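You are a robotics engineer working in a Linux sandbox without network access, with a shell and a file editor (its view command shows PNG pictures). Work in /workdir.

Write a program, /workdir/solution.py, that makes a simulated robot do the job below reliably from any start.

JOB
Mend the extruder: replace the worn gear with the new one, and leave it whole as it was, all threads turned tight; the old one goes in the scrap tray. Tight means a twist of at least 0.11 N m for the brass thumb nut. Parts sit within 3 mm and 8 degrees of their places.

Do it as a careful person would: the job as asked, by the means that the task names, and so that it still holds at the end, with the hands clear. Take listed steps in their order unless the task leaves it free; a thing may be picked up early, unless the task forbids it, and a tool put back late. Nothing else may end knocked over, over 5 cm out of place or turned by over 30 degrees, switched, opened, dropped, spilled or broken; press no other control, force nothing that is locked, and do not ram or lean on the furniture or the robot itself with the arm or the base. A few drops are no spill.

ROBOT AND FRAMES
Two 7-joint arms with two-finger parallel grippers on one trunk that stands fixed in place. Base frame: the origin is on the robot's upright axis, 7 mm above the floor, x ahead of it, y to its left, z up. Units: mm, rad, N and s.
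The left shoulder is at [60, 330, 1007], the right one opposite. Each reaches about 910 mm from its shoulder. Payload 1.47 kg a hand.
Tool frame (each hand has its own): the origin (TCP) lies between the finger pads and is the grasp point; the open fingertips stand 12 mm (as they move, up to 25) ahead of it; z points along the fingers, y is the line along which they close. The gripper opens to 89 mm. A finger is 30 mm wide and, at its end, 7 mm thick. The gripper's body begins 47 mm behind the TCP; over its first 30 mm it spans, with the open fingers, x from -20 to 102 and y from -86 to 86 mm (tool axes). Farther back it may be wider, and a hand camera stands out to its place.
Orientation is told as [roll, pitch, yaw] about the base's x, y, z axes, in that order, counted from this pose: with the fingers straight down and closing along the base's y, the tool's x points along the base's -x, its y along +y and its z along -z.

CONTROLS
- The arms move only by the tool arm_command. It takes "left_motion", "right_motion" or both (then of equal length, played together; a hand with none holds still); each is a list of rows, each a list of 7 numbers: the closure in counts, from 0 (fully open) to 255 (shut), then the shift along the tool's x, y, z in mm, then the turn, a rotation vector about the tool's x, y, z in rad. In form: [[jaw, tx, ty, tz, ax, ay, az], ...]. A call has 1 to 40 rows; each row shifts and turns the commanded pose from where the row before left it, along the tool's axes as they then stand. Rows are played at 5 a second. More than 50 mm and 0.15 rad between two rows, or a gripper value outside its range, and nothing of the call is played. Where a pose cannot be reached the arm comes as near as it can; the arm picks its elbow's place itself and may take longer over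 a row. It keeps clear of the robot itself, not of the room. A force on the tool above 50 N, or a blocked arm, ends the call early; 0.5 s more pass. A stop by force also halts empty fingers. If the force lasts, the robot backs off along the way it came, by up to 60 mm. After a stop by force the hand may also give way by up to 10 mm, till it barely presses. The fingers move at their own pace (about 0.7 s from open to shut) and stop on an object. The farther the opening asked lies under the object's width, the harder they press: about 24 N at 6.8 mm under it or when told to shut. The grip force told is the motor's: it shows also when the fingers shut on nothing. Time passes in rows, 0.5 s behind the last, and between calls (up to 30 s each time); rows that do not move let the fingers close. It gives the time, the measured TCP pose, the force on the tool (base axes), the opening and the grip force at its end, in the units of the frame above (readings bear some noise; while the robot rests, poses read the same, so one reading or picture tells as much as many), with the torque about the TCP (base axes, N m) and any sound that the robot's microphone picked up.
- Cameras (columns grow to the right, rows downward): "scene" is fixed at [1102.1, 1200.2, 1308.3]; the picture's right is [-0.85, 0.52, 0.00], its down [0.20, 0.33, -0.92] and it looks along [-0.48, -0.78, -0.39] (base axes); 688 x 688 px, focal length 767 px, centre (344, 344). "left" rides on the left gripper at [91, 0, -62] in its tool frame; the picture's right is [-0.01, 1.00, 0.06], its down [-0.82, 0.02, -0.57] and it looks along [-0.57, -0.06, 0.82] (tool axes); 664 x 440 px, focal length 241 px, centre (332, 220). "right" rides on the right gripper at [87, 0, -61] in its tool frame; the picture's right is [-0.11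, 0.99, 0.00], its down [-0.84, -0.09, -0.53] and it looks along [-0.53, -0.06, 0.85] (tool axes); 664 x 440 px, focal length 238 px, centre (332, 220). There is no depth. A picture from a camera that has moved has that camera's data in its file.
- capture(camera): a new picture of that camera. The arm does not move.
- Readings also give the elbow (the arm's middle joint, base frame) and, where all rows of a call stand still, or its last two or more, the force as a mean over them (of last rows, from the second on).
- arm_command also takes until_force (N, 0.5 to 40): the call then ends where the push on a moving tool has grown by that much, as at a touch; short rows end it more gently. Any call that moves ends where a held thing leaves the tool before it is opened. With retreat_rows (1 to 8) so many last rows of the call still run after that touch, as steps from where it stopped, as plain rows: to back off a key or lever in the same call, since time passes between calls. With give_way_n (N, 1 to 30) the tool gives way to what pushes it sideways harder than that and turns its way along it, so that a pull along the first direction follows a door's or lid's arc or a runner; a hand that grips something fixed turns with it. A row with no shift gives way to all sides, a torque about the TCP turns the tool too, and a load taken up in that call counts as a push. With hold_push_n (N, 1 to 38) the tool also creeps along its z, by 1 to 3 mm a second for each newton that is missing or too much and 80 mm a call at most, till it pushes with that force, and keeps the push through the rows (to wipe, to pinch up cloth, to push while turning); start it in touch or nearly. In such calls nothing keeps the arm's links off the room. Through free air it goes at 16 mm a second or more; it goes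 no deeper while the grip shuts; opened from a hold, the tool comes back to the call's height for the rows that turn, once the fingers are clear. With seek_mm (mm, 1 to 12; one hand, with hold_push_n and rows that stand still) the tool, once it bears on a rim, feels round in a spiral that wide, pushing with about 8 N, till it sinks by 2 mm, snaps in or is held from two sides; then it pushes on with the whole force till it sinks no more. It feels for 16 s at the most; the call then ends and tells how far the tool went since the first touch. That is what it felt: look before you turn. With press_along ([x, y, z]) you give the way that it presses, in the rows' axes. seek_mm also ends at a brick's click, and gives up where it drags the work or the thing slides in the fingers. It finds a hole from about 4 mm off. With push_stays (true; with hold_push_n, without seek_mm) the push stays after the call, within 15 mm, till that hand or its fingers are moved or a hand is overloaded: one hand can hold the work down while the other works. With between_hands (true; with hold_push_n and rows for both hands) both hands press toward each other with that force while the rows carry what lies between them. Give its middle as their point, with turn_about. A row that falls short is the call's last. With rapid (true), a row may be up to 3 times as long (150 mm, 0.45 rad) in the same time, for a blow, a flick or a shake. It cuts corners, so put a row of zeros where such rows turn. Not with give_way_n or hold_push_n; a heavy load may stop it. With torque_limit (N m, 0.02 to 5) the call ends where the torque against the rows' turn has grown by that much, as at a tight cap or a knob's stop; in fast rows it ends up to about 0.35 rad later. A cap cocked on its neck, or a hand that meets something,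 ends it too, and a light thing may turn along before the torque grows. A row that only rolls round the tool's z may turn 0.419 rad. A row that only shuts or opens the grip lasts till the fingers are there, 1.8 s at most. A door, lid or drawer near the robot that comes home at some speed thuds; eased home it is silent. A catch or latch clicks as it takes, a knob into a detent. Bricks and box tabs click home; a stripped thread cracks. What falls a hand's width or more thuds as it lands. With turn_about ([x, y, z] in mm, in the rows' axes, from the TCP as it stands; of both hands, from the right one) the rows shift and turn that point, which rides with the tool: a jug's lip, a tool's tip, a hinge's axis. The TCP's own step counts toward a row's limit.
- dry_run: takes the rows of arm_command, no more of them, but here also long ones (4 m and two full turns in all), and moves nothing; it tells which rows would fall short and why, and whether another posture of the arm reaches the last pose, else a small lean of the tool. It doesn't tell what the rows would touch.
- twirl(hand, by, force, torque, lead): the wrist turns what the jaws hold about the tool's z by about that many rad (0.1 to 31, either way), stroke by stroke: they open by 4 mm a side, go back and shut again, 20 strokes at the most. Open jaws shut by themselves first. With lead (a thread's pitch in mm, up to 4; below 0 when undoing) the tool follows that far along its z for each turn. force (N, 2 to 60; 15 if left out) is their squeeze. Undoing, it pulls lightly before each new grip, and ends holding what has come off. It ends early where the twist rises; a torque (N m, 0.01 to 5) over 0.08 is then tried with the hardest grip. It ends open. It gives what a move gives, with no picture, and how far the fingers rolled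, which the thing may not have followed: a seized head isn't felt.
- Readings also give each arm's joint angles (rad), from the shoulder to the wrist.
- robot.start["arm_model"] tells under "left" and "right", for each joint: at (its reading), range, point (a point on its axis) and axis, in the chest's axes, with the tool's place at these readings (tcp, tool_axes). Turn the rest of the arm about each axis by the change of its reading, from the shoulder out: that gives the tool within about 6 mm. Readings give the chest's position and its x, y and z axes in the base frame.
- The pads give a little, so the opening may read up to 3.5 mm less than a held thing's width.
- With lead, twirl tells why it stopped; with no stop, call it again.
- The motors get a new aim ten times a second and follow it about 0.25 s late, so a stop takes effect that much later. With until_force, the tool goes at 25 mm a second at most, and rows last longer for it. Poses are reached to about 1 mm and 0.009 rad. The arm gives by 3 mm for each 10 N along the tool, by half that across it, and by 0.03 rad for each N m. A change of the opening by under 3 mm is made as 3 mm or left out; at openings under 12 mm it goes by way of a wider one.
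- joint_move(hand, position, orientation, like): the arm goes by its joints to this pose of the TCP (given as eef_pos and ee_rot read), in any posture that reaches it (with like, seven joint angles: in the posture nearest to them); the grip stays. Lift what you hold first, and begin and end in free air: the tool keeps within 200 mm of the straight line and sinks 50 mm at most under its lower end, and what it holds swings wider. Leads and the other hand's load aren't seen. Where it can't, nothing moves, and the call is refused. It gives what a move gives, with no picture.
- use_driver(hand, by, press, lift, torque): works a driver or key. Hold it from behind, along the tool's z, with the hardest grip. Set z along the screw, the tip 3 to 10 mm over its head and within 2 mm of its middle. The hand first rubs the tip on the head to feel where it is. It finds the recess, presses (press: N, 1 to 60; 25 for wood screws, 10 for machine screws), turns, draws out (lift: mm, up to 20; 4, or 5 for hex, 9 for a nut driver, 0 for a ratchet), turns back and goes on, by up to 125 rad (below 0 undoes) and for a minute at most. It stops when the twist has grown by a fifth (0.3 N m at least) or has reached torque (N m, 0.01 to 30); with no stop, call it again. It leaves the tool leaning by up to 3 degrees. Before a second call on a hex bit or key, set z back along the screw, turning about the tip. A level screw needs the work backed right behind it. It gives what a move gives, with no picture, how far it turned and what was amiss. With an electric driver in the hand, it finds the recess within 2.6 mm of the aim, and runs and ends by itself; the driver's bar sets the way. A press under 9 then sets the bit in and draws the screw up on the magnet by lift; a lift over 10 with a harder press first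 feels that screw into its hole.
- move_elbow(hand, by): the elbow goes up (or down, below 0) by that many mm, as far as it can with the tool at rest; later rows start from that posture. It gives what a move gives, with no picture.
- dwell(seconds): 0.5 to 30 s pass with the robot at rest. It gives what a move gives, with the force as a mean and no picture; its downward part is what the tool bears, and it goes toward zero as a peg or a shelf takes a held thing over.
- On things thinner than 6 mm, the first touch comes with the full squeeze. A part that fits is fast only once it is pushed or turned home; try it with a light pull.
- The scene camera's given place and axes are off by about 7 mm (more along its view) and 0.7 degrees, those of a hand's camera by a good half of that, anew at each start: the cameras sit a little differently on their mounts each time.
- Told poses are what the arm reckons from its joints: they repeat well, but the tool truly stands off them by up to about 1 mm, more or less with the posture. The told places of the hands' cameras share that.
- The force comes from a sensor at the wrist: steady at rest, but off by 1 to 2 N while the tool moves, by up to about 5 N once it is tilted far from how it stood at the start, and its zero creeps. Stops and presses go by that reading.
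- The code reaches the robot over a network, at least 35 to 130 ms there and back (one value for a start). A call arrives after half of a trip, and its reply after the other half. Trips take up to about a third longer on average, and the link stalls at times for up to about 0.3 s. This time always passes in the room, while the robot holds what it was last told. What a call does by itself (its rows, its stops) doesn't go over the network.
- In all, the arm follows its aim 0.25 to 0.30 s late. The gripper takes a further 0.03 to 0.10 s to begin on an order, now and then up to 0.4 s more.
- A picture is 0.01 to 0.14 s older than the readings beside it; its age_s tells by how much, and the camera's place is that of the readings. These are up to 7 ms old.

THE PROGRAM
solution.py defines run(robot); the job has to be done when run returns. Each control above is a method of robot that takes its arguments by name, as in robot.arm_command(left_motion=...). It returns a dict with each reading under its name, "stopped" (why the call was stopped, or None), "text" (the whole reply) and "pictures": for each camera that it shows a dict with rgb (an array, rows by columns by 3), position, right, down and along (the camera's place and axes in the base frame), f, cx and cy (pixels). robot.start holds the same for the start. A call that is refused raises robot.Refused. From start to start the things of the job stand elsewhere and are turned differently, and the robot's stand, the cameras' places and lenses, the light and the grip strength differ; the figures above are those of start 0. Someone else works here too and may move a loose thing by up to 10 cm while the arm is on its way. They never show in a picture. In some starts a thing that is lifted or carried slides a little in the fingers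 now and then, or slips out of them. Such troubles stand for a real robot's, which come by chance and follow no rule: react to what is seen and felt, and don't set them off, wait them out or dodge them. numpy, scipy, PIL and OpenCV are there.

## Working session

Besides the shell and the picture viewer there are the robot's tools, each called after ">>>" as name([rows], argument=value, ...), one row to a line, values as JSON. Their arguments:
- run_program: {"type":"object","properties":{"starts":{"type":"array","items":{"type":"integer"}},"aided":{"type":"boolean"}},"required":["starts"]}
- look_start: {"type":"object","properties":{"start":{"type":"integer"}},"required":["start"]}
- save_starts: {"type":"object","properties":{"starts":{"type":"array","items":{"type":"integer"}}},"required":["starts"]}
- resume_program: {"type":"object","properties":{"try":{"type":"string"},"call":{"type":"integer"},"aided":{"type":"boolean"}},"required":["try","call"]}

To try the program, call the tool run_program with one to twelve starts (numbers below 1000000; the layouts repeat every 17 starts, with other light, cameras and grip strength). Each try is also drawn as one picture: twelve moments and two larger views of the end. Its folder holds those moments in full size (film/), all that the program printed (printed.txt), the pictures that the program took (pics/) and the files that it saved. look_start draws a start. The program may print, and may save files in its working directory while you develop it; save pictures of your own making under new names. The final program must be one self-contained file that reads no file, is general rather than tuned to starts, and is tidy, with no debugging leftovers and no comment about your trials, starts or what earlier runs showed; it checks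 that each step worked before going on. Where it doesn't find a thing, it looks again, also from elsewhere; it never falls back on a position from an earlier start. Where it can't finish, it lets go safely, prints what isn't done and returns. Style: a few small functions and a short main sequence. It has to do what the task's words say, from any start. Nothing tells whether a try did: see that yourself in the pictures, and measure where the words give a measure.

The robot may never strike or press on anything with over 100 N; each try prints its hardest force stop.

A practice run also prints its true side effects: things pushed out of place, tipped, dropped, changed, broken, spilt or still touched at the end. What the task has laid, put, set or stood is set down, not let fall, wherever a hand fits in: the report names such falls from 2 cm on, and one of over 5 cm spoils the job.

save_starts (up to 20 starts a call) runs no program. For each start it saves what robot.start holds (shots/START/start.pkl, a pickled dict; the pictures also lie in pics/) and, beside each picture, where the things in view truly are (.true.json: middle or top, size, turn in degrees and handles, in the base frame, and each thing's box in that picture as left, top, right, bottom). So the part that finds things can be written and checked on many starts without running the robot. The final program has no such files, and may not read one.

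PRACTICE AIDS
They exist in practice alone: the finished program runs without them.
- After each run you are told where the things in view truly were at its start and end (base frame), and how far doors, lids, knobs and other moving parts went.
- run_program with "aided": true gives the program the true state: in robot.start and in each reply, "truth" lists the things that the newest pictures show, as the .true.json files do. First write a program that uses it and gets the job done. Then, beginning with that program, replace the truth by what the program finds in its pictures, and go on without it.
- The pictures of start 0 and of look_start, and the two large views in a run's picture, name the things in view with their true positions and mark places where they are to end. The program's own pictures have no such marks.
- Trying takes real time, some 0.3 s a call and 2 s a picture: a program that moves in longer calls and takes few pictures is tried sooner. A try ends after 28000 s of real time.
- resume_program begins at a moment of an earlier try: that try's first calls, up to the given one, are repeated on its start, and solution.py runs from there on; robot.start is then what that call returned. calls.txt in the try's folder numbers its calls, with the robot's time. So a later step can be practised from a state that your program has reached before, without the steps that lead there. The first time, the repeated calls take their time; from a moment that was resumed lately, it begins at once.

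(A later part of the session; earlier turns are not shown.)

>>> run_program(starts=[323,324,325,326,327,328,329,330,331,332,333,334], aided=true)

```text
start 323: the program ran to its end; ended at 842 s after 389 calls; force stops 0; side effects: none; picture: runs/034_start323/film.png
truly, at the start (base frame, mm): extruder middle [623.0, 396.0, 907.0], turned -89.0 degrees; new gear middle [636.0, -90.0, 865.0], turned -30.0 degrees; gear cover middle [623.0, 396.0, 922.0], turned -89.0 degrees; finned cooler middle [623.0, 396.0, 936.0], turned -89.0 degrees; cooling fan middle [623.0, 396.0, 948.0], turned -89.0 degrees; brass thumb nut middle [604.0, 415.0, 961.0], turned 116.0 degrees; brass thumb nut middle [643.0, 378.0, 961.0], turned 53.0 degrees; scrap tray top [616.0, 89.0, 857.0], turned -101.0 degrees; extruder leaflet middle [601.0, 752.0, 989.0], turned -89.0 degrees; scrap tray middle [616.0, 89.0, 874.0], turned -101.0 degrees
truly, at the end (base frame, mm): extruder middle [624.0, 396.0, 907.0], turned -89.0 degrees; gear cover middle [625.0, 396.0, 922.0], turned -89.0 degrees; finned cooler middle [625.0, 396.0, 936.0], turned -89.0 degrees; cooling fan middle [624.0, 396.0, 948.0], turned -90.0 degrees; brass thumb nut middle [673.0, 228.0, 860.0], turned -149.0 degrees; brass thumb nut middle [601.0, 355.0, 872.0], turned -156.0 degrees; worn gear middle [610.0, 89.0, 865.0], turned 171.0 degrees; scrap tray top [616.0, 89.0, 857.0], turned -101.0 degrees
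truly, parts that move: reflow hot plate start key slides from 0 (shut) to 3 (open) mm: -0 at the start, -0 to -0 on the way, -0 at the end; brass wool slides from 0 (shut) to 10 (open) mm: -0 at the start, -0 to -0 on the way, -0 at the end; hot air gun trigger slides from 0 (shut) to 9 (open) mm: -0 at the start, -0 to -0 on the way, -0 at the end
[266] Trying again: the thumb nut slipped out of the fingers.
[274] Trying again: the hand met something over the thumb nut.
[282] Trying again: the hand met something over the thumb nut.
[290] Trying again: the hand met something over the thumb nut.
[298] Trying again: the hand met something over the thumb nut.
[306] Trying again: the hand met something over the thumb nut.
[314] Trying again: the hand met something over the thumb nut.
[322] Trying again: the hand met something over the thumb nut.
[330] Trying again: the hand met something over the thumb nut.
[338] Trying again: the hand met something over the thumb nut.
[346] Trying again: the hand met something over the thumb nut.
[354] Trying again: the hand met something over the thumb nut.
[362] Trying again: the hand met something over the thumb nut.
[370] Trying again: the hand met something over the thumb nut.
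[378] Trying again: the hand met something over the thumb nut.
[386] Trying again: the hand met something over the thumb nut.
[386] Stopped: it went amiss too often. Not done: put on thumb nut, put on thumb nut, tighten thumb nut, tighten thumb nut.

start 324: the program ran to its end; ended at 1163 s after 332 calls; force stops 0; side effects: none; picture: runs/034_start324/film.png
truly, at the start (base frame, mm): extruder middle [573.0, 242.0, 922.0], turned -94.0 degrees; new gear middle [583.0, -117.0, 880.0], turned 140.0 degrees; gear cover middle [573.0, 242.0, 936.0], turned -94.0 degrees; finned cooler middle [573.0, 242.0, 951.0], turned -94.0 degrees; cooling fan middle [573.0, 242.0, 962.0], turned -94.0 degrees; brass thumb nut middle [556.0, 262.0, 974.0], turned -94.0 degrees; brass thumb nut middle [591.0, 221.0, 974.0], turned 66.0 degrees; scrap tray top [568.0, 60.0, 873.0], turned -96.0 degrees; scrap tray middle [568.0, 60.0, 889.0], turned -96.0 degrees; spares tray middle [593.0, -93.0, 883.0], turned -78.0 degrees
truly, at the end (base frame, mm): extruder middle [572.0, 240.0, 922.0], turned -92.0 degrees; gear cover middle [571.0, 240.0, 936.0], turned -93.0 degrees; finned cooler middle [572.0, 240.0, 951.0], turned -92.0 degrees; cooling fan middle [572.0, 240.0, 962.0], turned -92.0 degrees; brass thumb nut middle [554.0, 260.0, 974.0], turned 27.0 degrees; brass thumb nut middle [590.0, 220.0, 974.0], turned -97.0 degrees; worn gear middle [562.0, 61.0, 880.0], turned -178.0 degrees; scrap tray top [568.0, 60.0, 873.0], turned -96.0 degrees
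truly, parts that move: reflow hot plate start key slides from 0 (shut) to 3 (open) mm: -0 at the start, -0 to -0 on the way, -0 at the end; brass wool slides from 0 (shut) to 10 (open) mm: -0 at the start, -0 to -0 on the way, -0 at the end; hot air gun trigger slides from 0 (shut) to 9 (open) mm: -0 at the start, -0 to -0 on the way, -0 at the end

start 325: the program ran to its end; ended at 1149 s after 394 calls; force stops 0; side effects: none; picture: runs/034_start325/film.png
truly, at the start (base frame, mm): extruder middle [701.0, 186.0, 917.0], turned -96.0 degrees; new gear middle [627.0, -235.0, 875.0], turned -88.0 degrees; gear cover middle [701.0, 186.0, 931.0], turned -96.0 degrees; finned cooler middle [701.0, 186.0, 946.0], turned -96.0 degrees; cooling fan middle [701.0, 186.0, 957.0], turned -96.0 degrees; brass thumb nut middle [685.0, 207.0, 969.0], turned -96.0 degrees; brass thumb nut middle [718.0, 166.0, 969.0], turned -34.0 degrees; scrap tray top [658.0, -53.0, 868.0], turned -81.0 degrees; scrap tray middle [658.0, -53.0, 885.0], turned -81.0 degrees; spares tray middle [641.0, -219.0, 878.0], turned -92.0 degrees
truly, at the end (base frame, mm): extruder middle [668.0, 184.0, 917.0], turned -90.0 degrees; gear cover middle [667.0, 183.0, 931.0], turned -90.0 degrees; finned cooler middle [667.0, 184.0, 946.0], turned -90.0 degrees; cooling fan middle [667.0, 184.0, 957.0], turned -89.0 degrees; brass thumb nut middle [649.0, 203.0, 969.0], turned 26.0 degrees; brass thumb nut middle [687.0, 165.0, 969.0], turned -72.0 degrees; worn gear middle [664.0, -64.0, 876.0], turned -118.0 degrees; scrap tray top [659.0, -53.0, 868.0], turned -81.0 degrees
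truly, parts that move: brass wool slides from 0 (shut) to 10 (open) mm: -0 at the start, -0 to -0 on the way, -0 at the end; reflow hot plate start key slides from 0 (shut) to 3 (open) mm: -0 at the start, -0 to -0 on the way, -0 at the end; hot air gun trigger slides from 0 (shut) to 9 (open) mm: -0 at the start, -0 to -0 on the way, -0 at the end
[206] Trying again: the new gear slipped out of the fingers.
[224] Trying again: the new gear had to be moved clear.

start 326: the program ran to its end; ended at 1150 s after 352 calls; force stops 0; side effects: none; picture: runs/034_start326/film.png
truly, at the start (base frame, mm): extruder middle [619.0, 115.0, 922.0], turned -105.0 degrees; new gear middle [543.0, -65.0, 881.0], turned -125.0 degrees; gear cover middle [619.0, 115.0, 936.0], turned -105.0 degrees; finned cooler middle [619.0, 115.0, 950.0], turned -105.0 degrees; cooling fan middle [619.0, 115.0, 961.0], turned -105.0 degrees; brass thumb nut middle [606.0, 137.0, 974.0], turned 142.0 degrees; brass thumb nut middle [632.0, 92.0, 973.0], turned 151.0 degrees; scrap tray top [599.0, -230.0, 874.0], turned -86.0 degrees; spares tray middle [568.0, -48.0, 885.0], turned -63.0 degrees; scrap tray middle [599.0, -230.0, 891.0], turned -86.0 degrees
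truly, at the end (base frame, mm): extruder middle [616.0, 117.0, 922.0], turned -102.0 degrees; gear cover middle [615.0, 117.0, 936.0], turned -102.0 degrees; finned cooler middle [616.0, 117.0, 950.0], turned -102.0 degrees; cooling fan middle [616.0, 118.0, 961.0], turned -101.0 degrees; brass thumb nut middle [602.0, 139.0, 973.0], turned -27.0 degrees; brass thumb nut middle [630.0, 96.0, 973.0], turned -147.0 degrees; worn gear middle [594.0, -232.0, 882.0], turned -131.0 degrees; scrap tray top [599.0, -230.0, 874.0], turned -86.0 degrees; extruder leaflet middle [612.0, 583.0, 1011.0], turned -89.0 degrees; scrap tray middle [599.0, -230.0, 891.0], turned -86.0 degrees
truly, parts that move: reflow hot plate start key slides from 0 (shut) to 3 (open) mm: -0 at the start, -0 to -0 on the way, -0 at the end; brass wool slides from 0 (shut) to 10 (open) mm: -0 at the start, -0 to -0 on the way, -0 at the end; hot air gun trigger slides from 0 (shut) to 9 (open) mm: -0 at the start, -0 to -0 on the way, -0 at the end
[178] Trying again: the new gear had to be moved clear.

start 327: the program ran to its end; ended at 1039 s after 366 calls; force stops 0; side effects: none; picture: runs/034_start327/film.png
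truly, at the start (base frame, mm): extruder middle [617.0, 193.0, 915.0], turned 180.0 degrees; new gear middle [622.0, -88.0, 875.0], turned -28.0 degrees; gear cover middle [617.0, 193.0, 929.0], turned 180.0 degrees; finned cooler middle [617.0, 193.0, 942.0], turned 180.0 degrees; cooling fan middle [617.0, 193.0, 953.0], turned 180.0 degrees; brass thumb nut middle [635.0, 211.0, 965.0], turned -73.0 degrees; brass thumb nut middle [599.0, 176.0, 965.0], turned 104.0 degrees; scrap tray top [561.0, -288.0, 868.0], turned -86.0 degrees; spares tray middle [620.0, -99.0, 878.0], turned -87.0 degrees; scrap tray middle [561.0, -288.0, 885.0], turned -86.0 degrees
truly, at the end (base frame, mm): extruder middle [608.0, 192.0, 915.0], turned -179.0 degrees; gear cover middle [609.0, 192.0, 929.0], turned -179.0 degrees; finned cooler middle [608.0, 192.0, 942.0], turned -179.0 degrees; cooling fan middle [609.0, 192.0, 953.0], turned -179.0 degrees; brass thumb nut middle [626.0, 210.0, 964.0], turned -143.0 degrees; brass thumb nut middle [590.0, 174.0, 964.0], turned 168.0 degrees; worn gear middle [556.0, -290.0, 876.0], turned 127.0 degrees; scrap tray top [561.0, -288.0, 868.0], turned -86.0 degrees; scrap tray middle [561.0, -288.0, 885.0], turned -86.0 degrees; extruder leaflet middle [649.0, 578.0, 996.0], turned -93.0 degrees
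truly, parts that move: reflow hot plate start key slides from 0 (shut) to 3 (open) mm: -0 at the start, -0 to -0 on the way, -0 at the end; brass wool slides from 0 (shut) to 10 (open) mm: -0 at the start, -0 to -0 on the way, -0 at the end; hot air gun trigger slides from 0 (shut) to 9 (open) mm: -0 at the start, -0 to -0 on the way, -0 at the end; bench drawer marked pliers slides from 0 (shut) to 464 (open) mm: 0 at the start, 0 to 0 on the way, 0 at the end
[73] Trying again: the fan slipped out of the fingers.

start 328: the program ran to its end; ended at 1044 s after 337 calls; force stops 0; side effects: none; picture: runs/034_start328/film.png
truly, at the start (base frame, mm): 
truly, at the end (base frame, mm): 
truly, parts that move: reflow hot plate start key slides from 0 (shut) to 3 (open) mm: -0 at the start, -0 to -0 on the way, -0 at the end; brass wool slides from 0 (shut) to 10 (open) mm: -0 at the start, -0 to -0 on the way, -0 at the end; hot air gun trigger slides from 0 (shut) to 9 (open) mm: -0 at the start, -0 to -0 on the way, -0 at the end
[156] Trying again: the new gear had to be moved clear.

start 329: the program ran to its end; ended at 1276 s after 334 calls; force stops 1, the hardest at 50 N; side effects: none; picture: runs/034_start329/film.png
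truly, at the start (base frame, mm): extruder middle [576.0, 132.0, 914.0], turned -57.0 degrees; new gear middle [545.0, -54.0, 875.0], turned -57.0 degrees; gear cover middle [576.0, 132.0, 928.0], turned -57.0 degrees; finned cooler middle [576.0, 132.0, 942.0], turned -57.0 degrees; cooling fan middle [576.0, 132.0, 953.0], turned -57.0 degrees; brass thumb nut middle [551.0, 137.0, 964.0], turned -57.0 degrees; brass thumb nut middle [601.0, 127.0, 965.0], turned -94.0 degrees; scrap tray top [566.0, -225.0, 868.0], turned -102.0 degrees; spares tray middle [537.0, -66.0, 879.0], turned -81.0 degrees; scrap tray middle [566.0, -225.0, 883.0], turned -102.0 degrees
truly, at the end (base frame, mm): extruder middle [577.0, 133.0, 914.0], turned -56.0 degrees; gear cover middle [577.0, 132.0, 928.0], turned -56.0 degrees; finned cooler middle [577.0, 134.0, 942.0], turned -56.0 degrees; cooling fan middle [577.0, 132.0, 953.0], turned -55.0 degrees; brass thumb nut middle [552.0, 137.0, 964.0], turned -121.0 degrees; brass thumb nut middle [602.0, 128.0, 964.0], turned -9.0 degrees; worn gear middle [563.0, -227.0, 875.0], turned -175.0 degrees; scrap tray top [566.0, -225.0, 868.0], turned -102.0 degrees; extruder leaflet middle [506.0, 676.0, 1001.0], turned -86.0 degrees; scrap tray middle [566.0, -225.0, 883.0], turned -102.0 degrees; pasted board middle [671.0, 389.0, 866.0], turned -51.0 degrees
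truly, parts that move: reflow hot plate start key slides from 0 (shut) to 3 (open) mm: -0 at the start, -0 to -0 on the way, -0 at the end; brass wool slides from 0 (shut) to 10 (open) mm: -0 at the start, -0 to -0 on the way, -0 at the end; hot air gun trigger slides from 0 (shut) to 9 (open) mm: -0 at the start, -0 to -0 on the way, -0 at the end

start 330: the program ran to its end; ended at 1007 s after 358 calls; force stops 0; side effects: none; picture: runs/034_start330/film.png
truly, at the start (base frame, mm): extruder middle [630.0, 172.0, 915.0], turned -68.0 degrees; new gear middle [577.0, -51.0, 876.0], turned -29.0 degrees; gear cover middle [630.0, 172.0, 929.0], turned -68.0 degrees; finned cooler middle [630.0, 172.0, 943.0], turned -68.0 degrees; cooling fan middle [630.0, 172.0, 953.0], turned -68.0 degrees; brass thumb nut middle [607.0, 182.0, 965.0], turned -68.0 degrees; brass thumb nut middle [654.0, 162.0, 966.0], turned 19.0 degrees; scrap tray top [550.0, -247.0, 868.0], turned -71.0 degrees; spares tray middle [596.0, -67.0, 879.0], turned -118.0 degrees; scrap tray middle [550.0, -247.0, 884.0], turned -71.0 degrees
truly, at the end (base frame, mm): extruder middle [633.0, 171.0, 915.0], turned -68.0 degrees; gear cover middle [633.0, 171.0, 929.0], turned -68.0 degrees; finned cooler middle [633.0, 171.0, 943.0], turned -68.0 degrees; cooling fan middle [633.0, 171.0, 953.0], turned -68.0 degrees; brass thumb nut middle [609.0, 181.0, 965.0], turned 10.0 degrees; brass thumb nut middle [656.0, 161.0, 965.0], turned 59.0 degrees; worn gear middle [545.0, -249.0, 876.0], turned -101.0 degrees; scrap tray top [551.0, -247.0, 868.0], turned -71.0 degrees; scrap tray middle [551.0, -247.0, 884.0], turned -71.0 degrees; extruder leaflet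 middle [648.0, 640.0, 996.0], turned -93.0 degrees
truly, parts that move: reflow hot plate start key slides from 0 (shut) to 3 (open) mm: -0 at the start, -0 to -0 on the way, -0 at the end; brass wool slides from 0 (shut) to 10 (open) mm: -0 at the start, -0 to -0 on the way, -0 at the end; hot air gun trigger slides from 0 (shut) to 9 (open) mm: -0 at the start, -0 to -0 on the way, -0 at the end
[177] Trying again: the new gear had to be moved clear.

start 331: the program ran to its end; ended at 1118 s after 340 calls; force stops 0; side effects: none; picture: runs/034_start331/film.png
truly, at the start (base frame, mm): extruder middle [612.0, 165.0, 908.0], turned -145.0 degrees; new gear middle [572.0, -13.0, 867.0], turned -118.0 degrees; gear cover middle [612.0, 165.0, 922.0], turned -145.0 degrees; finned cooler middle [612.0, 165.0, 936.0], turned -145.0 degrees; cooling fan middle [612.0, 165.0, 947.0], turned -145.0 degrees; brass thumb nut middle [616.0, 191.0, 959.0], turned 111.0 degrees; brass thumb nut middle [607.0, 139.0, 959.0], turned -145.0 degrees; scrap tray top [557.0, -180.0, 859.0], turned -83.0 degrees; scrap tray middle [557.0, -180.0, 874.0], turned -83.0 degrees; spares tray middle [593.0, 1.0, 870.0], turned -93.0 degrees; sleeved wire on its holder middle [715.0, -159.0, 866.0], turned -62.0 degrees
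truly, at the end (base frame, mm): extruder middle [610.0, 165.0, 908.0], turned -145.0 degrees; gear cover middle [610.0, 166.0, 922.0], turned -145.0 degrees; finned cooler middle [610.0, 166.0, 936.0], turned -145.0 degrees; cooling fan middle [610.0, 165.0, 947.0], turned -145.0 degrees; brass thumb nut middle [615.0, 191.0, 959.0], turned 54.0 degrees; brass thumb nut middle [606.0, 140.0, 959.0], turned -4.0 degrees; worn gear middle [552.0, -182.0, 867.0], turned 169.0 degrees; scrap tray top [558.0, -180.0, 859.0], turned -83.0 degrees; scrap tray middle [558.0, -180.0, 874.0], turned -83.0 degrees; extruder leaflet middle [576.0, 727.0, 982.0], turned -88.0 degrees
truly, parts that move: reflow hot plate start key slides from 0 (shut) to 3 (open) mm: -0 at the start, -0 to -0 on the way, -0 at the end; brass wool slides from 0 (shut) to 10 (open) mm: -0 at the start, -0 to -0 on the way, -0 at the end; hot air gun trigger slides from 0 (shut) to 9 (open) mm: -0 at the start, -0 to -0 on the way, -0 at the end
[234] Trying again: the fan is no longer there.

start 332: the program ran to its end; ended at 1121 s after 363 calls; force stops 0; side effects: none; picture: runs/034_start332/film.png
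truly, at the start (base frame, mm): extruder middle [592.0, 210.0, 907.0], turned -159.0 degrees; new gear middle [571.0, 7.0, 865.0], turned -69.0 degrees; gear cover middle [592.0, 210.0, 922.0], turned -159.0 degrees; finned cooler middle [592.0, 210.0, 936.0], turned -159.0 degrees; cooling fan middle [592.0, 210.0, 948.0], turned -159.0 degrees; brass thumb nut middle [603.0, 235.0, 960.0], turned -159.0 degrees; brass thumb nut middle [581.0, 186.0, 960.0], turned -159.0 degrees; scrap tray top [537.0, -213.0, 858.0], turned -140.0 degrees; spares tray middle [576.0, -10.0, 868.0], turned -106.0 degrees; scrap tray middle [537.0, -213.0, 873.0], turned -140.0 degrees
truly, at the end (base frame, mm): extruder middle [587.0, 207.0, 907.0], turned -160.0 degrees; gear cover middle [587.0, 207.0, 922.0], turned -160.0 degrees; finned cooler middle [587.0, 207.0, 936.0], turned -160.0 degrees; cooling fan middle [587.0, 208.0, 948.0], turned -160.0 degrees; brass thumb nut middle [598.0, 232.0, 960.0], turned 138.0 degrees; brass thumb nut middle [576.0, 183.0, 960.0], turned -27.0 degrees; worn gear middle [532.0, -217.0, 865.0], turned -142.0 degrees; scrap tray top [537.0, -213.0, 858.0], turned -140.0 degrees; scrap tray middle [537.0, -213.0, 873.0], turned -140.0 degrees; rechargeable battery middle [658.0, -502.0, 878.0], turned -33.0 degrees; extruder leaflet middle [598.0, 704.0, 989.0], turned -93.0 degrees
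truly, parts that move: reflow hot plate start key slides from 0 (shut) to 3 (open) mm: -0 at the start, -0 to -0 on the way, -0 at the end; brass wool slides from 0 (shut) to 10 (open) mm: -0 at the start, -0 to -0 on the way, -0 at the end; hot air gun trigger slides from 0 (shut) to 9 (open) mm: -0 at the start, -0 to -0 on the way, -0 at the end; hot glue gun trigger slides from 0 (shut) to 9 (open) mm: -0 at the start, -0 to -0 on the way, -0 at the end; glue gun switch turns from -7 (shut) to 7 (open) degrees: -7 at the start, -7 to -7 on the way, -7 at the end
[214] Trying again: the cooler is no longer there.
[233] Trying again: the cooler had to be moved clear.

start 333: the program ran to its end; ended at 1195 s after 346 calls; force stops 0; side effects: none; picture: runs/034_start333/film.png
truly, at the start (base frame, mm): extruder middle [502.0, 280.0, 911.0], turned -110.0 degrees; new gear middle [601.0, -186.0, 870.0], turned 167.0 degrees; gear cover middle [502.0, 280.0, 925.0], turned -110.0 degrees; finned cooler middle [502.0, 280.0, 940.0], turned -110.0 degrees; cooling fan middle [502.0, 280.0, 951.0], turned -110.0 degrees; brass thumb nut middle [491.0, 304.0, 964.0], turned -9.0 degrees; brass thumb nut middle [513.0, 257.0, 963.0], turned -168.0 degrees; scrap tray top [575.0, -23.0, 863.0], turned -110.0 degrees; extruder leaflet middle [502.0, 643.0, 984.0], turned -88.0 degrees; scrap tray middle [575.0, -23.0, 879.0], turned -110.0 degrees
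truly, at the end (base frame, mm): extruder middle [495.0, 276.0, 911.0], turned -112.0 degrees; gear cover middle [495.0, 276.0, 925.0], turned -111.0 degrees; finned cooler middle [495.0, 276.0, 939.0], turned -112.0 degrees; cooling fan middle [494.0, 276.0, 951.0], turned -112.0 degrees; brass thumb nut middle [485.0, 300.0, 962.0], turned 9.0 degrees; brass thumb nut middle [506.0, 252.0, 962.0], turned -24.0 degrees; worn gear middle [569.0, -22.0, 870.0], turned 175.0 degrees; scrap tray top [575.0, -23.0, 863.0], turned -110.0 degrees; extruder leaflet middle [502.0, 643.0, 984.0], turned -88.0 degrees; pasted board middle [663.0, 465.0, 861.0], turned -118.0 degrees
truly, parts that move: reflow hot plate start key slides from 0 (shut) to 3 (open) mm: -0 at the start, -0 to -0 on the way, -0 at the end; brass wool slides from 0 (shut) to 10 (open) mm: -0 at the start, -0 to -0 on the way, -0 at the end; hot air gun trigger slides from 0 (shut) to 9 (open) mm: -0 at the start, -0 to -0 on the way, -0 at the end
[218] Trying again: the cooler slipped out of the fingers.

start 334: the program ran to its end; ended at 1179 s after 355 calls; force stops 0; side effects: none; picture: runs/034_start334/film.png
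truly, at the start (base frame, mm): extruder middle [642.0, 342.0, 918.0], turned -18.0 degrees; new gear middle [663.0, 130.0, 878.0], turned 5.0 degrees; gear cover middle [642.0, 342.0, 932.0], turned -18.0 degrees; finned cooler middle [642.0, 342.0, 946.0], turned -18.0 degrees; cooling fan middle [642.0, 342.0, 957.0], turned -18.0 degrees; brass thumb nut middle [620.0, 331.0, 969.0], turned -173.0 degrees; brass thumb nut middle [665.0, 354.0, 969.0], turned -74.0 degrees; scrap tray top [700.0, -38.0, 871.0], turned -128.0 degrees
truly, at the end (base frame, mm): extruder middle [641.0, 341.0, 918.0], turned -20.0 degrees; gear cover middle [641.0, 341.0, 932.0], turned -20.0 degrees; finned cooler middle [640.0, 341.0, 946.0], turned -20.0 degrees; cooling fan middle [641.0, 341.0, 957.0], turned -19.0 degrees; brass thumb nut middle [617.0, 330.0, 968.0], turned 131.0 degrees; brass thumb nut middle [664.0, 352.0, 968.0], turned 89.0 degrees; worn gear middle [683.0, -51.0, 878.0], turned -58.0 degrees; scrap tray top [700.0, -37.0, 871.0], turned -128.0 degrees
truly, parts that move: reflow hot plate start key slides from 0 (shut) to 3 (open) mm: -0 at the start, -0 to -0 on the way, -0 at the end; brass wool slides from 0 (shut) to 10 (open) mm: -0 at the start, -0 to -0 on the way, -0 at the end; hot air gun trigger slides from 0 (shut) to 9 (open) mm: -0 at the start, -0 to -0 on the way, -0 at the end
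[224] Trying again: the cooler slipped out of the fingers.
```

```bash
cd /workdir && awk -F'[][]' '$2>=255 && $2<=295' runs/034_start323/trace.txt; echo; grep -n "STOP" -B6 -A6 runs/034_start329/trace.txt | grep -v "come off" | head -90; sed -n 1,30p dev/calls.py; sed -n 1,40p dev/show.py
```

```text
[257]    find thumb nut True [607.4 268.6] w 17.4 m 1.00 err [0.4 0.6] dz 0.3 yaw 0.0 tilt 0
[257]    find thumb nut True [607.4 268.6] w 17.4 m 1.00 err [0.4 0.6] dz 0.3 yaw 0.0 tilt 0
[257] > pick:left:thumb nut
[257] > close_in:left:thumb nut
[257] < best_grip:left:thumb nut -2.95 0.0
[257] > straight_over:left
[262]    find thumb nut True [607.9 268.5] w 17.4 m 1.00 err [0.9 0.5] dz 0.3 yaw 0.0 tilt 0
[262]    find thumb nut True [607.9 268.5] w 17.4 m 1.00 err [0.9 0.5] dz 0.3 yaw 0.0 tilt 0
[263] < close_in:left:thumb nut 0.0
[266]   KEY heard thud
[266]   STOP stopped in row 4 (left hand): the held thing left the tool; the commanded pose is now the measured one
[266] Trying again: the thumb nut slipped out of the fingers.
[267] > put_on:thumb nut
[268] < best_grip:left:thumb nut -2.94 0.0
[268] > locate:left:thumb nut
[271]    find thumb nut True [597.2 358.2] w 17.4 m 0.66 err [-3.8  3.2] dz -8.7 yaw 0.0 tilt 159
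[271]    find thumb nut True [601.6 355.3] w 17.4 m 0.68 err [0.6 0.3] dz -0.6 yaw 0.0 tilt 159
[271] > pick:left:thumb nut
[271] > close_in:left:thumb nut
[271] < best_grip:left:thumb nut -3.2 0.0
[271] > straight_over:left
[274]    met 48.3 short of aim
[274] Trying again: the hand met something over the thumb nut.
[274] > put_on:thumb nut
[276] < best_grip:left:thumb nut 0.73 -9.0
[276] > locate:left:thumb nut
[279]    find thumb nut True [602.1 356.4] w 17.4 m 0.87 err [1.1 1.4] dz -0.6 yaw 0.0 tilt 159
[279]    find thumb nut True [602.1 356.4] w 17.4 m 0.87 err [1.1 1.4] dz -0.6 yaw 0.0 tilt 159
[279]    find thumb nut False [601.6 355.3] w 17.4 m 0.00 err [0.6 0.3] dz 91.7 yaw 0.0 tilt 159
[279]    find thumb nut False [601.6 355.3] w 17.4 m 0.00 err [0.6 0.3] dz 98.8 yaw 0.0 tilt 159
[279] > pick:left:thumb nut
[279] > close_in:left:thumb nut
[279] < best_grip:left:thumb nut 0.73 -9.0
[279] > straight_over:left
[282]    met 48.0 short of aim
[282] Trying again: the hand met something over the thumb nut.
[282] > put_on:thumb nut
[284] < best_grip:left:thumb nut -3.86 -9.0
[284] > locate:left:thumb nut
[287]    find thumb nut True [601.5 355.3] w 17.4 m 0.67 err [0.5 0.3] dz -0.6 yaw 0.0 tilt 159
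[287]    find thumb nut True [601.5 355.3] w 17.4 m 0.68 err [0.5 0.3] dz -0.6 yaw 0.0 tilt 159
[287]    find thumb nut False [602.1 356.4] w 17.4 m 0.01 err [1.1 1.4] dz 91.7 yaw 0.0 tilt 159
[287]    find thumb nut False [602.1 356.4] w 17.4 m 0.00 err [1.1 1.4] dz 98.8 yaw 0.0 tilt 159
[287] > pick:left:thumb nut
[287] > close_in:left:thumb nut
[287] < best_grip:left:thumb nut -3.86 -9.0
[287] > straight_over:left
[290]    met 48.3 short of aim
[290] Trying again: the hand met something over the thumb nut.
[290] > put_on:thumb nut
[292] < best_grip:left:thumb nut -3.2 0.0
[292] > locate:left:thumb nut
[295]    find thumb nut True [602.1 355.4] w 17.4 m 0.70 err [1.1 0.4] dz -0.6 yaw 0.0 tilt 159
[295]    find thumb nut True [602.1 355.4] w 17.4 m 0.70 err [1.1 0.4] dz -0.6 yaw 0.0 tilt 159
[295]    find thumb nut False [601.5 355.3] w 17.4 m 0.00 err [0.5 0.3] dz 91.7 yaw 0.0 tilt 159
[295]    find thumb nut False [601.5 355.3] w 17.4 m 0.06 err [0.5 0.3] dz 98.8 yaw 0.0 tilt 159
[295] > pick:left:thumb nut
[295] > close_in:left:thumb nut
[295] < best_grip:left:thumb nut -3.2 0.0
[295] > straight_over:left

14-[29] > lay_aside:thumb nut
15-[29] > take_off:thumb nut
16-[33]    find extruder True [575.8 132.1] w 122.8 m 0.75 err [-0.2  0.1] dz -2.7 yaw 0.2 tilt 0
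17-[33]    find thumb nut True [601.  127.4] w 16.3 m 0.95 err [0.  0.4] dz -3.3 yaw 0.0 tilt 0
18-[38]   twirl -17.98 [601.5, 126.7, 985.7]
19-[39]   twirl -16.23 [601.6, 127.4, 987.4]
21-[40]   twirl -9.08 [601.6, 126.9, 993.5]
22-[41] > set_aside:left
23-[41] < free_spot:thumb nut [528. 220.] -0.83
24-[41] > set_down:left
25-[41] > straight_over:left
26-[44]    met 8.0 short of aim
27-[46] > lay_aside:thumb nut
28-[46] > take_off:thumb nut
29-[51]    find extruder True [576.6 132. ] w 122.8 m 0.74 err [-0.4  0. ] dz -2.7 yaw -0.3 tilt 0
30-[51]    find thumb nut True [552.5 137.2] w 16.3 m 0.67 err [0.5 0.2] dz -2.3 yaw 0.0 tilt 0
31-[56]   twirl -17.98 [551.8, 136.8, 986.8]
32-[57]   twirl -15.71 [551.4, 137.1, 987.4]
34-[58]   twirl -12.57 [550.2, 137.5, 993.4]
35-[59] > set_aside:left
36-[59] < free_spot:thumb nut [576. 244.] -1.02
37-[59] > set_down:left
38-[59] > straight_over:left
39-[62]    met 8.0 short of aim
--
111-[168]    find new gear True [546.5 -53.7] w 14.2 m 0.97 
112-[169] < close_in:left:new gear 0.0
113-[175]    find extruder True [574.  132.8] w 122.8 m 0.92 err [-2.   0.8] dz -2.7 yaw -0.0 tilt 0
114-[177]    met 16.8 short of aim
115-[178]   KEY the left tool went since the first touch [1.7, 0.5, -0.2]
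116-[178]   KEY stops so far 1, the hardest at 50 N
117:[178]   STOP stopped in row 3 (left hand): the force on the tool passed its limit at 50 N (the readings are from after the stop); the commanded pose is now the mea
118-[179]   KEY stops so far 1, the hardest at 50 N
119-[180]   KEY stops so far 1, the hardest at 50 N
120-[180] > put_on:cover
121-[181]   KEY stops so far 1, the hardest at 50 N
122-[182]   KEY stops so far 1, the hardest at 50 N
123-[182] < best_grip:left:cover -5.75 0
--
305-[306]   KEY stops so far 1, the hardest at 50 N
306-[307]   KEY stops so far 1, the hardest at 50 N
307-[307]   twirl 19.02 [601.3, 126.4, 985.5]
308-[308]   KEY stops so far 1, the hardest at 50 N
309-[308]   twirl 18.85 [601.4, 127.0, 984.5]
310-[309]   KEY stops so far 1, the hardest at 50 N
311:[309]   STOP the twist at the wrist rose to the torque asked for
312-[309]   twirl 5.13 [602.2, 127.5, 984.0]
313-[309] > touch_nut:thumb nut
314-[310]   KEY stops so far 1, the hardest at 50 N
315-[311]   KEY stops so far 1, the hardest at 50 N
316-[312]   KEY stops so far 1, the hardest at 50 N
317-[313]   KEY stops so far 1, the hardest at 50 N
--
331-[323]   KEY stops so far 1, the hardest at 50 N
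332-[324]   KEY stops so far 1, the hardest at 50 N
333-[324]   twirl 18.85 [551.7, 136.4, 985.4]
334-[325]   KEY stops so far 1, the hardest at 50 N
335-[325]   twirl 18.85 [551.2, 136.9, 983.7]
336-[326]   KEY stops so far 1, the hardest at 50 N
337:[326]   STOP the twist at the wrist rose to the torque asked for
338-[326]   twirl 4.99 [550.8, 136.5, 983.4]
339-[326] > touch_nut:thumb nut
340-[327]   KEY stops so far 1, the hardest at 50 N
341-[328]   KEY stops so far 1, the hardest at 50 N
342-[329]   KEY stops so far 1, the hardest at 50 N
343-[330]   KEY stops so far 1, the hardest at 50 N
import sys; sys.path.insert(0,'/workdir/dev')
import pickle, numpy as np
run,a,b=sys.argv[1],int(sys.argv[2]),int(sys.argv[3]); names=sys.argv[4:]
L=pickle.load(open(f'/workdir/runs/{run}/log.pkl','rb')); n=0
for name,k,r in L:
    if name in('print','start'): continue
    n+=1
    if not a<=n<=b: continue
    side='right' if 'right_motion' in k or k.get('hand')=='right' else 'left'
    kk={x:(f'{len(v)}x{np.round(v[0],2).tolist()}' if x.endswith('motion') else v) for x,v in k.items()}
    print(n,name,kk,r.get('clock'),r.get(side+'_eef_pos'),'w',r.get(side+'_width'),'g',r.get(side+'_grip_force'),'F',r.get(side+'_ft_force'),(r.get('stopped') or '')[:70])
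    for t in r.get('truth',[]):
        if any(w in t['name'] for w in names) and 'centre' in t and name=='capture': print('       ',t['name'],t['centre'],t['yaw'],t['tilt'],t['foot_top_z'])
import sys; sys.path.insert(0,'/workdir/dev')
from data import *
ims=[]; cache={}
for a in sys.argv[1:]:
    run,ns=a.split(':')
    if run not in cache: cache[run]=looks(run)[1]
    for n in ns.split(','):
        l=min(cache[run],key=lambda l:abs(l['n']-int(n)))
        ims.append(label(l['pic']['rgb'],f"{run} {l['n']} {l['tag'][-50:]}"))
montage(ims,3 if len(ims)>4 else 2,'/workdir/out/a.png',0.85 if len(ims)>4 else 1)
```

```bash
cd /workdir && python3 dev/calls.py 034_start323 264 292 nut extruder | grep -v leaflet; python3 dev/show.py 034_start323:271,279,287,295; python3 dev/calls.py 034_start329 172 182 gear extruder| grep -v leaflet; sed -n 1,14p runs/034_start329/trace.txt
```

```text
264 arm_command {'left_motion': '8x[173.0, 0.0, -0.01, 4.13, 0.0, 0.0, 0.0]', 'until_force': 3} 665.0 [608.0, 268.3, 882.5] w 28.7 g 0.0 F [0.1, 0.1, -0.1] 
265 arm_command {'left_motion': '1x[255.0, 0.0, 0.0, 0.0, 0.0, 0.0, 0.0]'} 666.0 [607.7, 269.2, 882.3] w 17.1 g 28.3 F [0.1, 0.2, 0.0] 
266 arm_command {'left_motion': '4x[255.0, 0.0, -0.1, -32.93, -0.0, 0.0, 0.0]'} 667.6 [607.9, 268.8, 1014.0] w 0.0 g 22.5 F [0.1, 0.2, -0.2] stopped in row 4 (left hand): the held thing left the tool; the comman
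267 arm_command {'left_motion': '1x[224.0, 0.0, 0.0, 0.0, 0.0, 0.0, 0.0]'} 668.6 [607.9, 268.8, 1014.0] w 10.8 g 0.1 F [0.0, 0.2, -0.1] 
268 arm_command {'left_motion': '1x[55.0, 0.0, 0.0, 0.0, 0.0, 0.0, 0.0]'} 669.8 [607.9, 268.8, 1014.0] w 70.0 g 0.1 F [0.0, 0.2, -0.1] 
269 arm_command {'left_motion': '1x[55.0, -0.0, -0.0, -0.01, -0.0, -0.0, -0.02]'} 670.6 [607.9, 268.8, 1013.9] w 70.0 g 0.1 F [0.1, 0.2, -0.1] 
270 dwell {'seconds': 0.5} 671.6 [607.9, 268.8, 1014.0] w 70.0 g 0.1 F [0.0, 0.1, -0.2] 
271 capture {'camera': 'left'} None None w None g None F None 
        extruder [624.0, 396.0, 907.0] -89.0 0 [853.0, 960.0]
        brass thumb nut [673.0, 228.0, 860.0] -149.0 0 [853.0, 866.0]
        brass thumb nut [601.0, 355.0, 872.0] -156.0 159 [862.0, 882.0]
272 arm_command {'left_motion': '3x[55.0, 3.68, -28.67, 0.05, -0.0, 0.0, 0.09]'} 673.1 [601.3, 354.7, 1014.0] w 70.0 g 0.0 F [0.2, 0.1, 0.3] 
273 arm_command {'left_motion': '1x[173.0, 0.0, 0.0, 0.0, 0.0, 0.0, 0.0]'} 674.4 [601.3, 355.2, 1013.6] w 28.0 g 0.0 F [0.0, 0.2, 0.0] 
274 arm_command {'left_motion': '19x[173.0, -0.02, -0.01, 4.4, 0.0, -0.0, -0.0]', 'until_force': 6} 677.1 [601.8, 354.9, 978.6] w 28.0 g 0.1 F [0.0, 0.1, 0.9] stopped in row 11 (left hand): the force on the tool changed by as muc
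275 arm_command {'left_motion': '2x[173.0, 0.12, -0.02, -17.7, -0.0, -0.0, 0.0]'} 678.1 [601.2, 355.1, 1013.4] w 28.0 g 0.1 F [0.1, 0.1, -0.2] 
276 arm_command {'left_motion': '1x[55.0, 0.0, 0.0, 0.0, 0.0, 0.0, 0.0]'} 679.3 [601.3, 355.1, 1013.9] w 69.3 g 0.1 F [0.1, 0.2, -0.2] 
277 arm_command {'left_motion': '19x[55.0, 0.01, -0.01, -0.01, 0.0, -0.0, 0.12]'} 683.7 [602.2, 355.5, 1013.8] w 69.3 g 0.1 F [0.1, 0.1, 0.0] 
278 dwell {'seconds': 0.5} 684.7 [602.0, 355.3, 1013.6] w 69.3 g 0.0 F [0.2, 0.2, 0.0] 
279 capture {'camera': 'left'} None None w None g None F None 
        extruder [624.0, 396.0, 907.0] -89.0 0 [853.0, 960.0]
        brass thumb nut [673.0, 228.0, 860.0] -149.0 0 [853.0, 866.0]
        brass thumb nut [601.0, 355.0, 872.0] -156.0 159 [862.0, 882.0]
280 arm_command {'left_motion': '1x[55.0, -0.83, 0.72, -0.25, 0.0, 0.0, -0.0]'} 685.8 [601.5, 356.1, 1013.9] w 69.3 g 0.0 F [0.0, 0.1, 0.0] 
281 arm_command {'left_motion': '1x[173.0, 0.0, 0.0, 0.0, 0.0, 0.0, 0.0]'} 686.7 [601.5, 355.8, 1013.8] w 29.0 g 0.0 F [0.1, 0.2, 0.1] 
282 arm_command {'left_motion': '19x[173.0, -0.01, 0.0, 4.4, -0.0, -0.0, 0.0]', 'until_force': 6} 689.4 [602.3, 356.4, 978.3] w 29.0 g 0.4 F [-0.2, 0.3, 0.9] stopped in row 11 (left hand): the force on the tool changed by as muc
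283 arm_command {'left_motion': '2x[173.0, 0.04, 0.04, -17.85, 0.0, -0.0, -0.0]'} 690.4 [601.8, 356.5, 1014.0] w 29.0 g 0.0 F [0.1, 0.3, 0.0] 
284 arm_command {'left_motion': '1x[55.0, 0.0, 0.0, 0.0, 0.0, 0.0, 0.0]'} 691.6 [601.8, 356.5, 1014.3] w 69.3 g 0.1 F [0.1, 0.2, 0.1] 
285 arm_command {'left_motion': '14x[55.0, -0.01, -0.01, 0.01, 0.0, -0.0, -0.12]'} 695.0 [601.7, 356.1, 1014.1] w 69.3 g 0.2 F [0.0, 0.2, -0.1] 
286 dwell {'seconds': 0.5} 696.0 [601.6, 356.3, 1013.9] w 69.3 g 0.0 F [0.0, 0.1, -0.1] 
287 capture {'camera': 'left'} None None w None g None F None 
        extruder [624.0, 396.0, 907.0] -89.0 0 [853.0, 960.0]
        brass thumb nut [673.0, 228.0, 860.0] -149.0 0 [853.0, 866.0]
        brass thumb nut [601.0, 355.0, 872.0] -156.0 159 [862.0, 882.0]
288 arm_command {'left_motion': '1x[55.0, 0.46, 0.92, -0.03, 0.0, -0.0, 0.0]'} 697.1 [602.0, 355.0, 1014.0] w 69.3 g 0.0 F [0.0, 0.2, 0.0] 
289 arm_command {'left_motion': '1x[173.0, 0.0, 0.0, 0.0, 0.0, 0.0, 0.0]'} 698.3 [602.0, 354.9, 1014.0] w 29.0 g 0.0 F [0.0, 0.3, -0.1] 
290 arm_command {'left_motion': '19x[173.0, 0.01, 0.01, 4.41, -0.0, 0.0, -0.0]', 'until_force': 6} 701.0 [601.8, 355.8, 978.6] w 29.0 g 0.1 F [0.2, 0.0, 1.1] stopped in row 11 (left hand): the force on the tool changed by as muc
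291 arm_command {'left_motion': '2x[173.0, -0.07, -0.09, -17.7, -0.0, 0.0, -0.0]'} 702.1 [601.5, 355.5, 1013.6] w 29.0 g 0.0 F [0.0, 0.3, -0.1] 
292 arm_command {'left_motion': '1x[55.0, 0.0, 0.0, 0.0, 0.0, 0.0, 0.0]'} 703.3 [601.5, 355.5, 1013.4] w 69.3 g 0.2 F [0.0, 0.3, -0.1] 
172 arm_command {'left_motion': '4x[255.0, -0.0, -0.0, -30.25, 0.0, 0.0, -0.0]'} 684.4 [546.4, -53.8, 1015.6] w 14.0 g 25.7 F [-0.9, -0.2, 0.8] 
173 arm_command {'left_motion': '16x[255.0, -3.25, 11.34, -0.0, -0.0, -0.0, -0.13]'} 688.5 [574.3, 133.3, 1014.9] w 14.0 g 26.0 F [-0.3, -0.2, 0.8] 
174 dwell {'seconds': 0.5} 689.6 [574.1, 133.1, 1014.7] w 14.0 g 25.6 F [-0.2, -0.4, 0.6] 
175 capture {'camera': 'left'} None None w None g None F None 
        extruder [576.0, 132.0, 914.0] -56.0 0 [864.0, 965.0]
        new gear [576.0, 132.0, 996.0] 59.0 0 [989.0, 1003.0]
        gear cover [639.0, 284.0, 872.0] -60.0 0 [864.0, 880.0]
        worn gear [563.0, -227.0, 875.0] -175.0 0 [868.0, 882.0]
176 arm_command {'left_motion': '1x[255.0, 0.08, 0.26, 8.58, 0.0, -0.0, 0.0]'} 690.7 [573.8, 133.1, 1006.4] w 14.0 g 26.2 F [-0.3, -0.1, 1.0] 
177 arm_command {'left_motion': '15x[255.0, -0.01, -0.0, 4.23, 0.0, -0.0, -0.0]', 'until_force': 4.0} 693.9 [573.6, 132.8, 959.7] w 14.0 g 25.2 F [-0.6, 0.5, 0.9] stopped in row 13 (left hand): the force on the tool changed by as muc
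178 arm_command {'left_motion': '3x[255.0, 0.0, 0.0, 0.0, 0.0, 0.0, 0.0]', 'hold_push_n': 8, 'seek_mm': 6} 700.3 [575.9, 133.9, 946.3] w 14.0 g 25.4 F [-1.4, -0.7, 1.7] stopped in row 3 (left hand): the force on the tool passed its limit a
179 arm_command {'left_motion': '1x[182.0, 0.0, 0.0, 0.0, 0.0, 0.0, 0.0]'} 701.9 [577.2, 134.3, 946.7] w 24.8 g 0.0 F [2.2, -0.3, 2.2] 
180 arm_command {'left_motion': '14x[182.0, 0.0, -0.01, -4.27, -0.0, -0.0, 0.0]', 'until_force': 10} 705.4 [575.9, 133.7, 1007.0] w 25.3 g 0.0 F [-0.7, 0.0, 0.7] 
181 arm_command {'left_motion': '1x[182.0, 0.0, -0.01, -8.56, -0.0, -0.0, 0.0]'} 706.2 [575.6, 133.8, 1014.8] w 25.3 g 0.1 F [-0.7, -0.1, 0.5] 
182 arm_command {'left_motion': '1x[55.0, 0.0, 0.0, 0.0, 0.0, 0.0, 0.0]'} 707.5 [575.7, 133.9, 1015.0] w 69.9 g 0.0 F [-0.7, -0.3, 0.6] 
[0] > find_extruder
[8] > measure_extruder
[21] > feel_height
[21] > touch_nut:thumb nut
[25]    met 11.8 short of aim
[25] < touch_nut:thumb nut -13.24
[29]    find extruder True [576.4 133.2] w 122.8 m 0.74 err [0.4 1.2] dz 10.5 yaw -1.1 tilt 0
[29] > find_trays
[29]    find spares tray True [532.5 -66.5] w 91.8 m 0.74 err [-4.5 -0.5] dz 11.3 yaw 0.5 tilt 0
[29]    find scrap tray True [ 555.3 -218.1] w 124.4 m 0.72 
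[29]    find new gear True [544.4 -53.4] w 14.2 m 0.97 err [-0.6  0.6] dz -3.2 yaw 0.0 tilt 0
[29]    find new gear True [544.4 -53.4] w 14.2 m 0.97 err [-0.6  0.6] dz -3.2 yaw 0.0 tilt 0
[29] > draw_nearer
[29] > lay_aside:thumb nut
```

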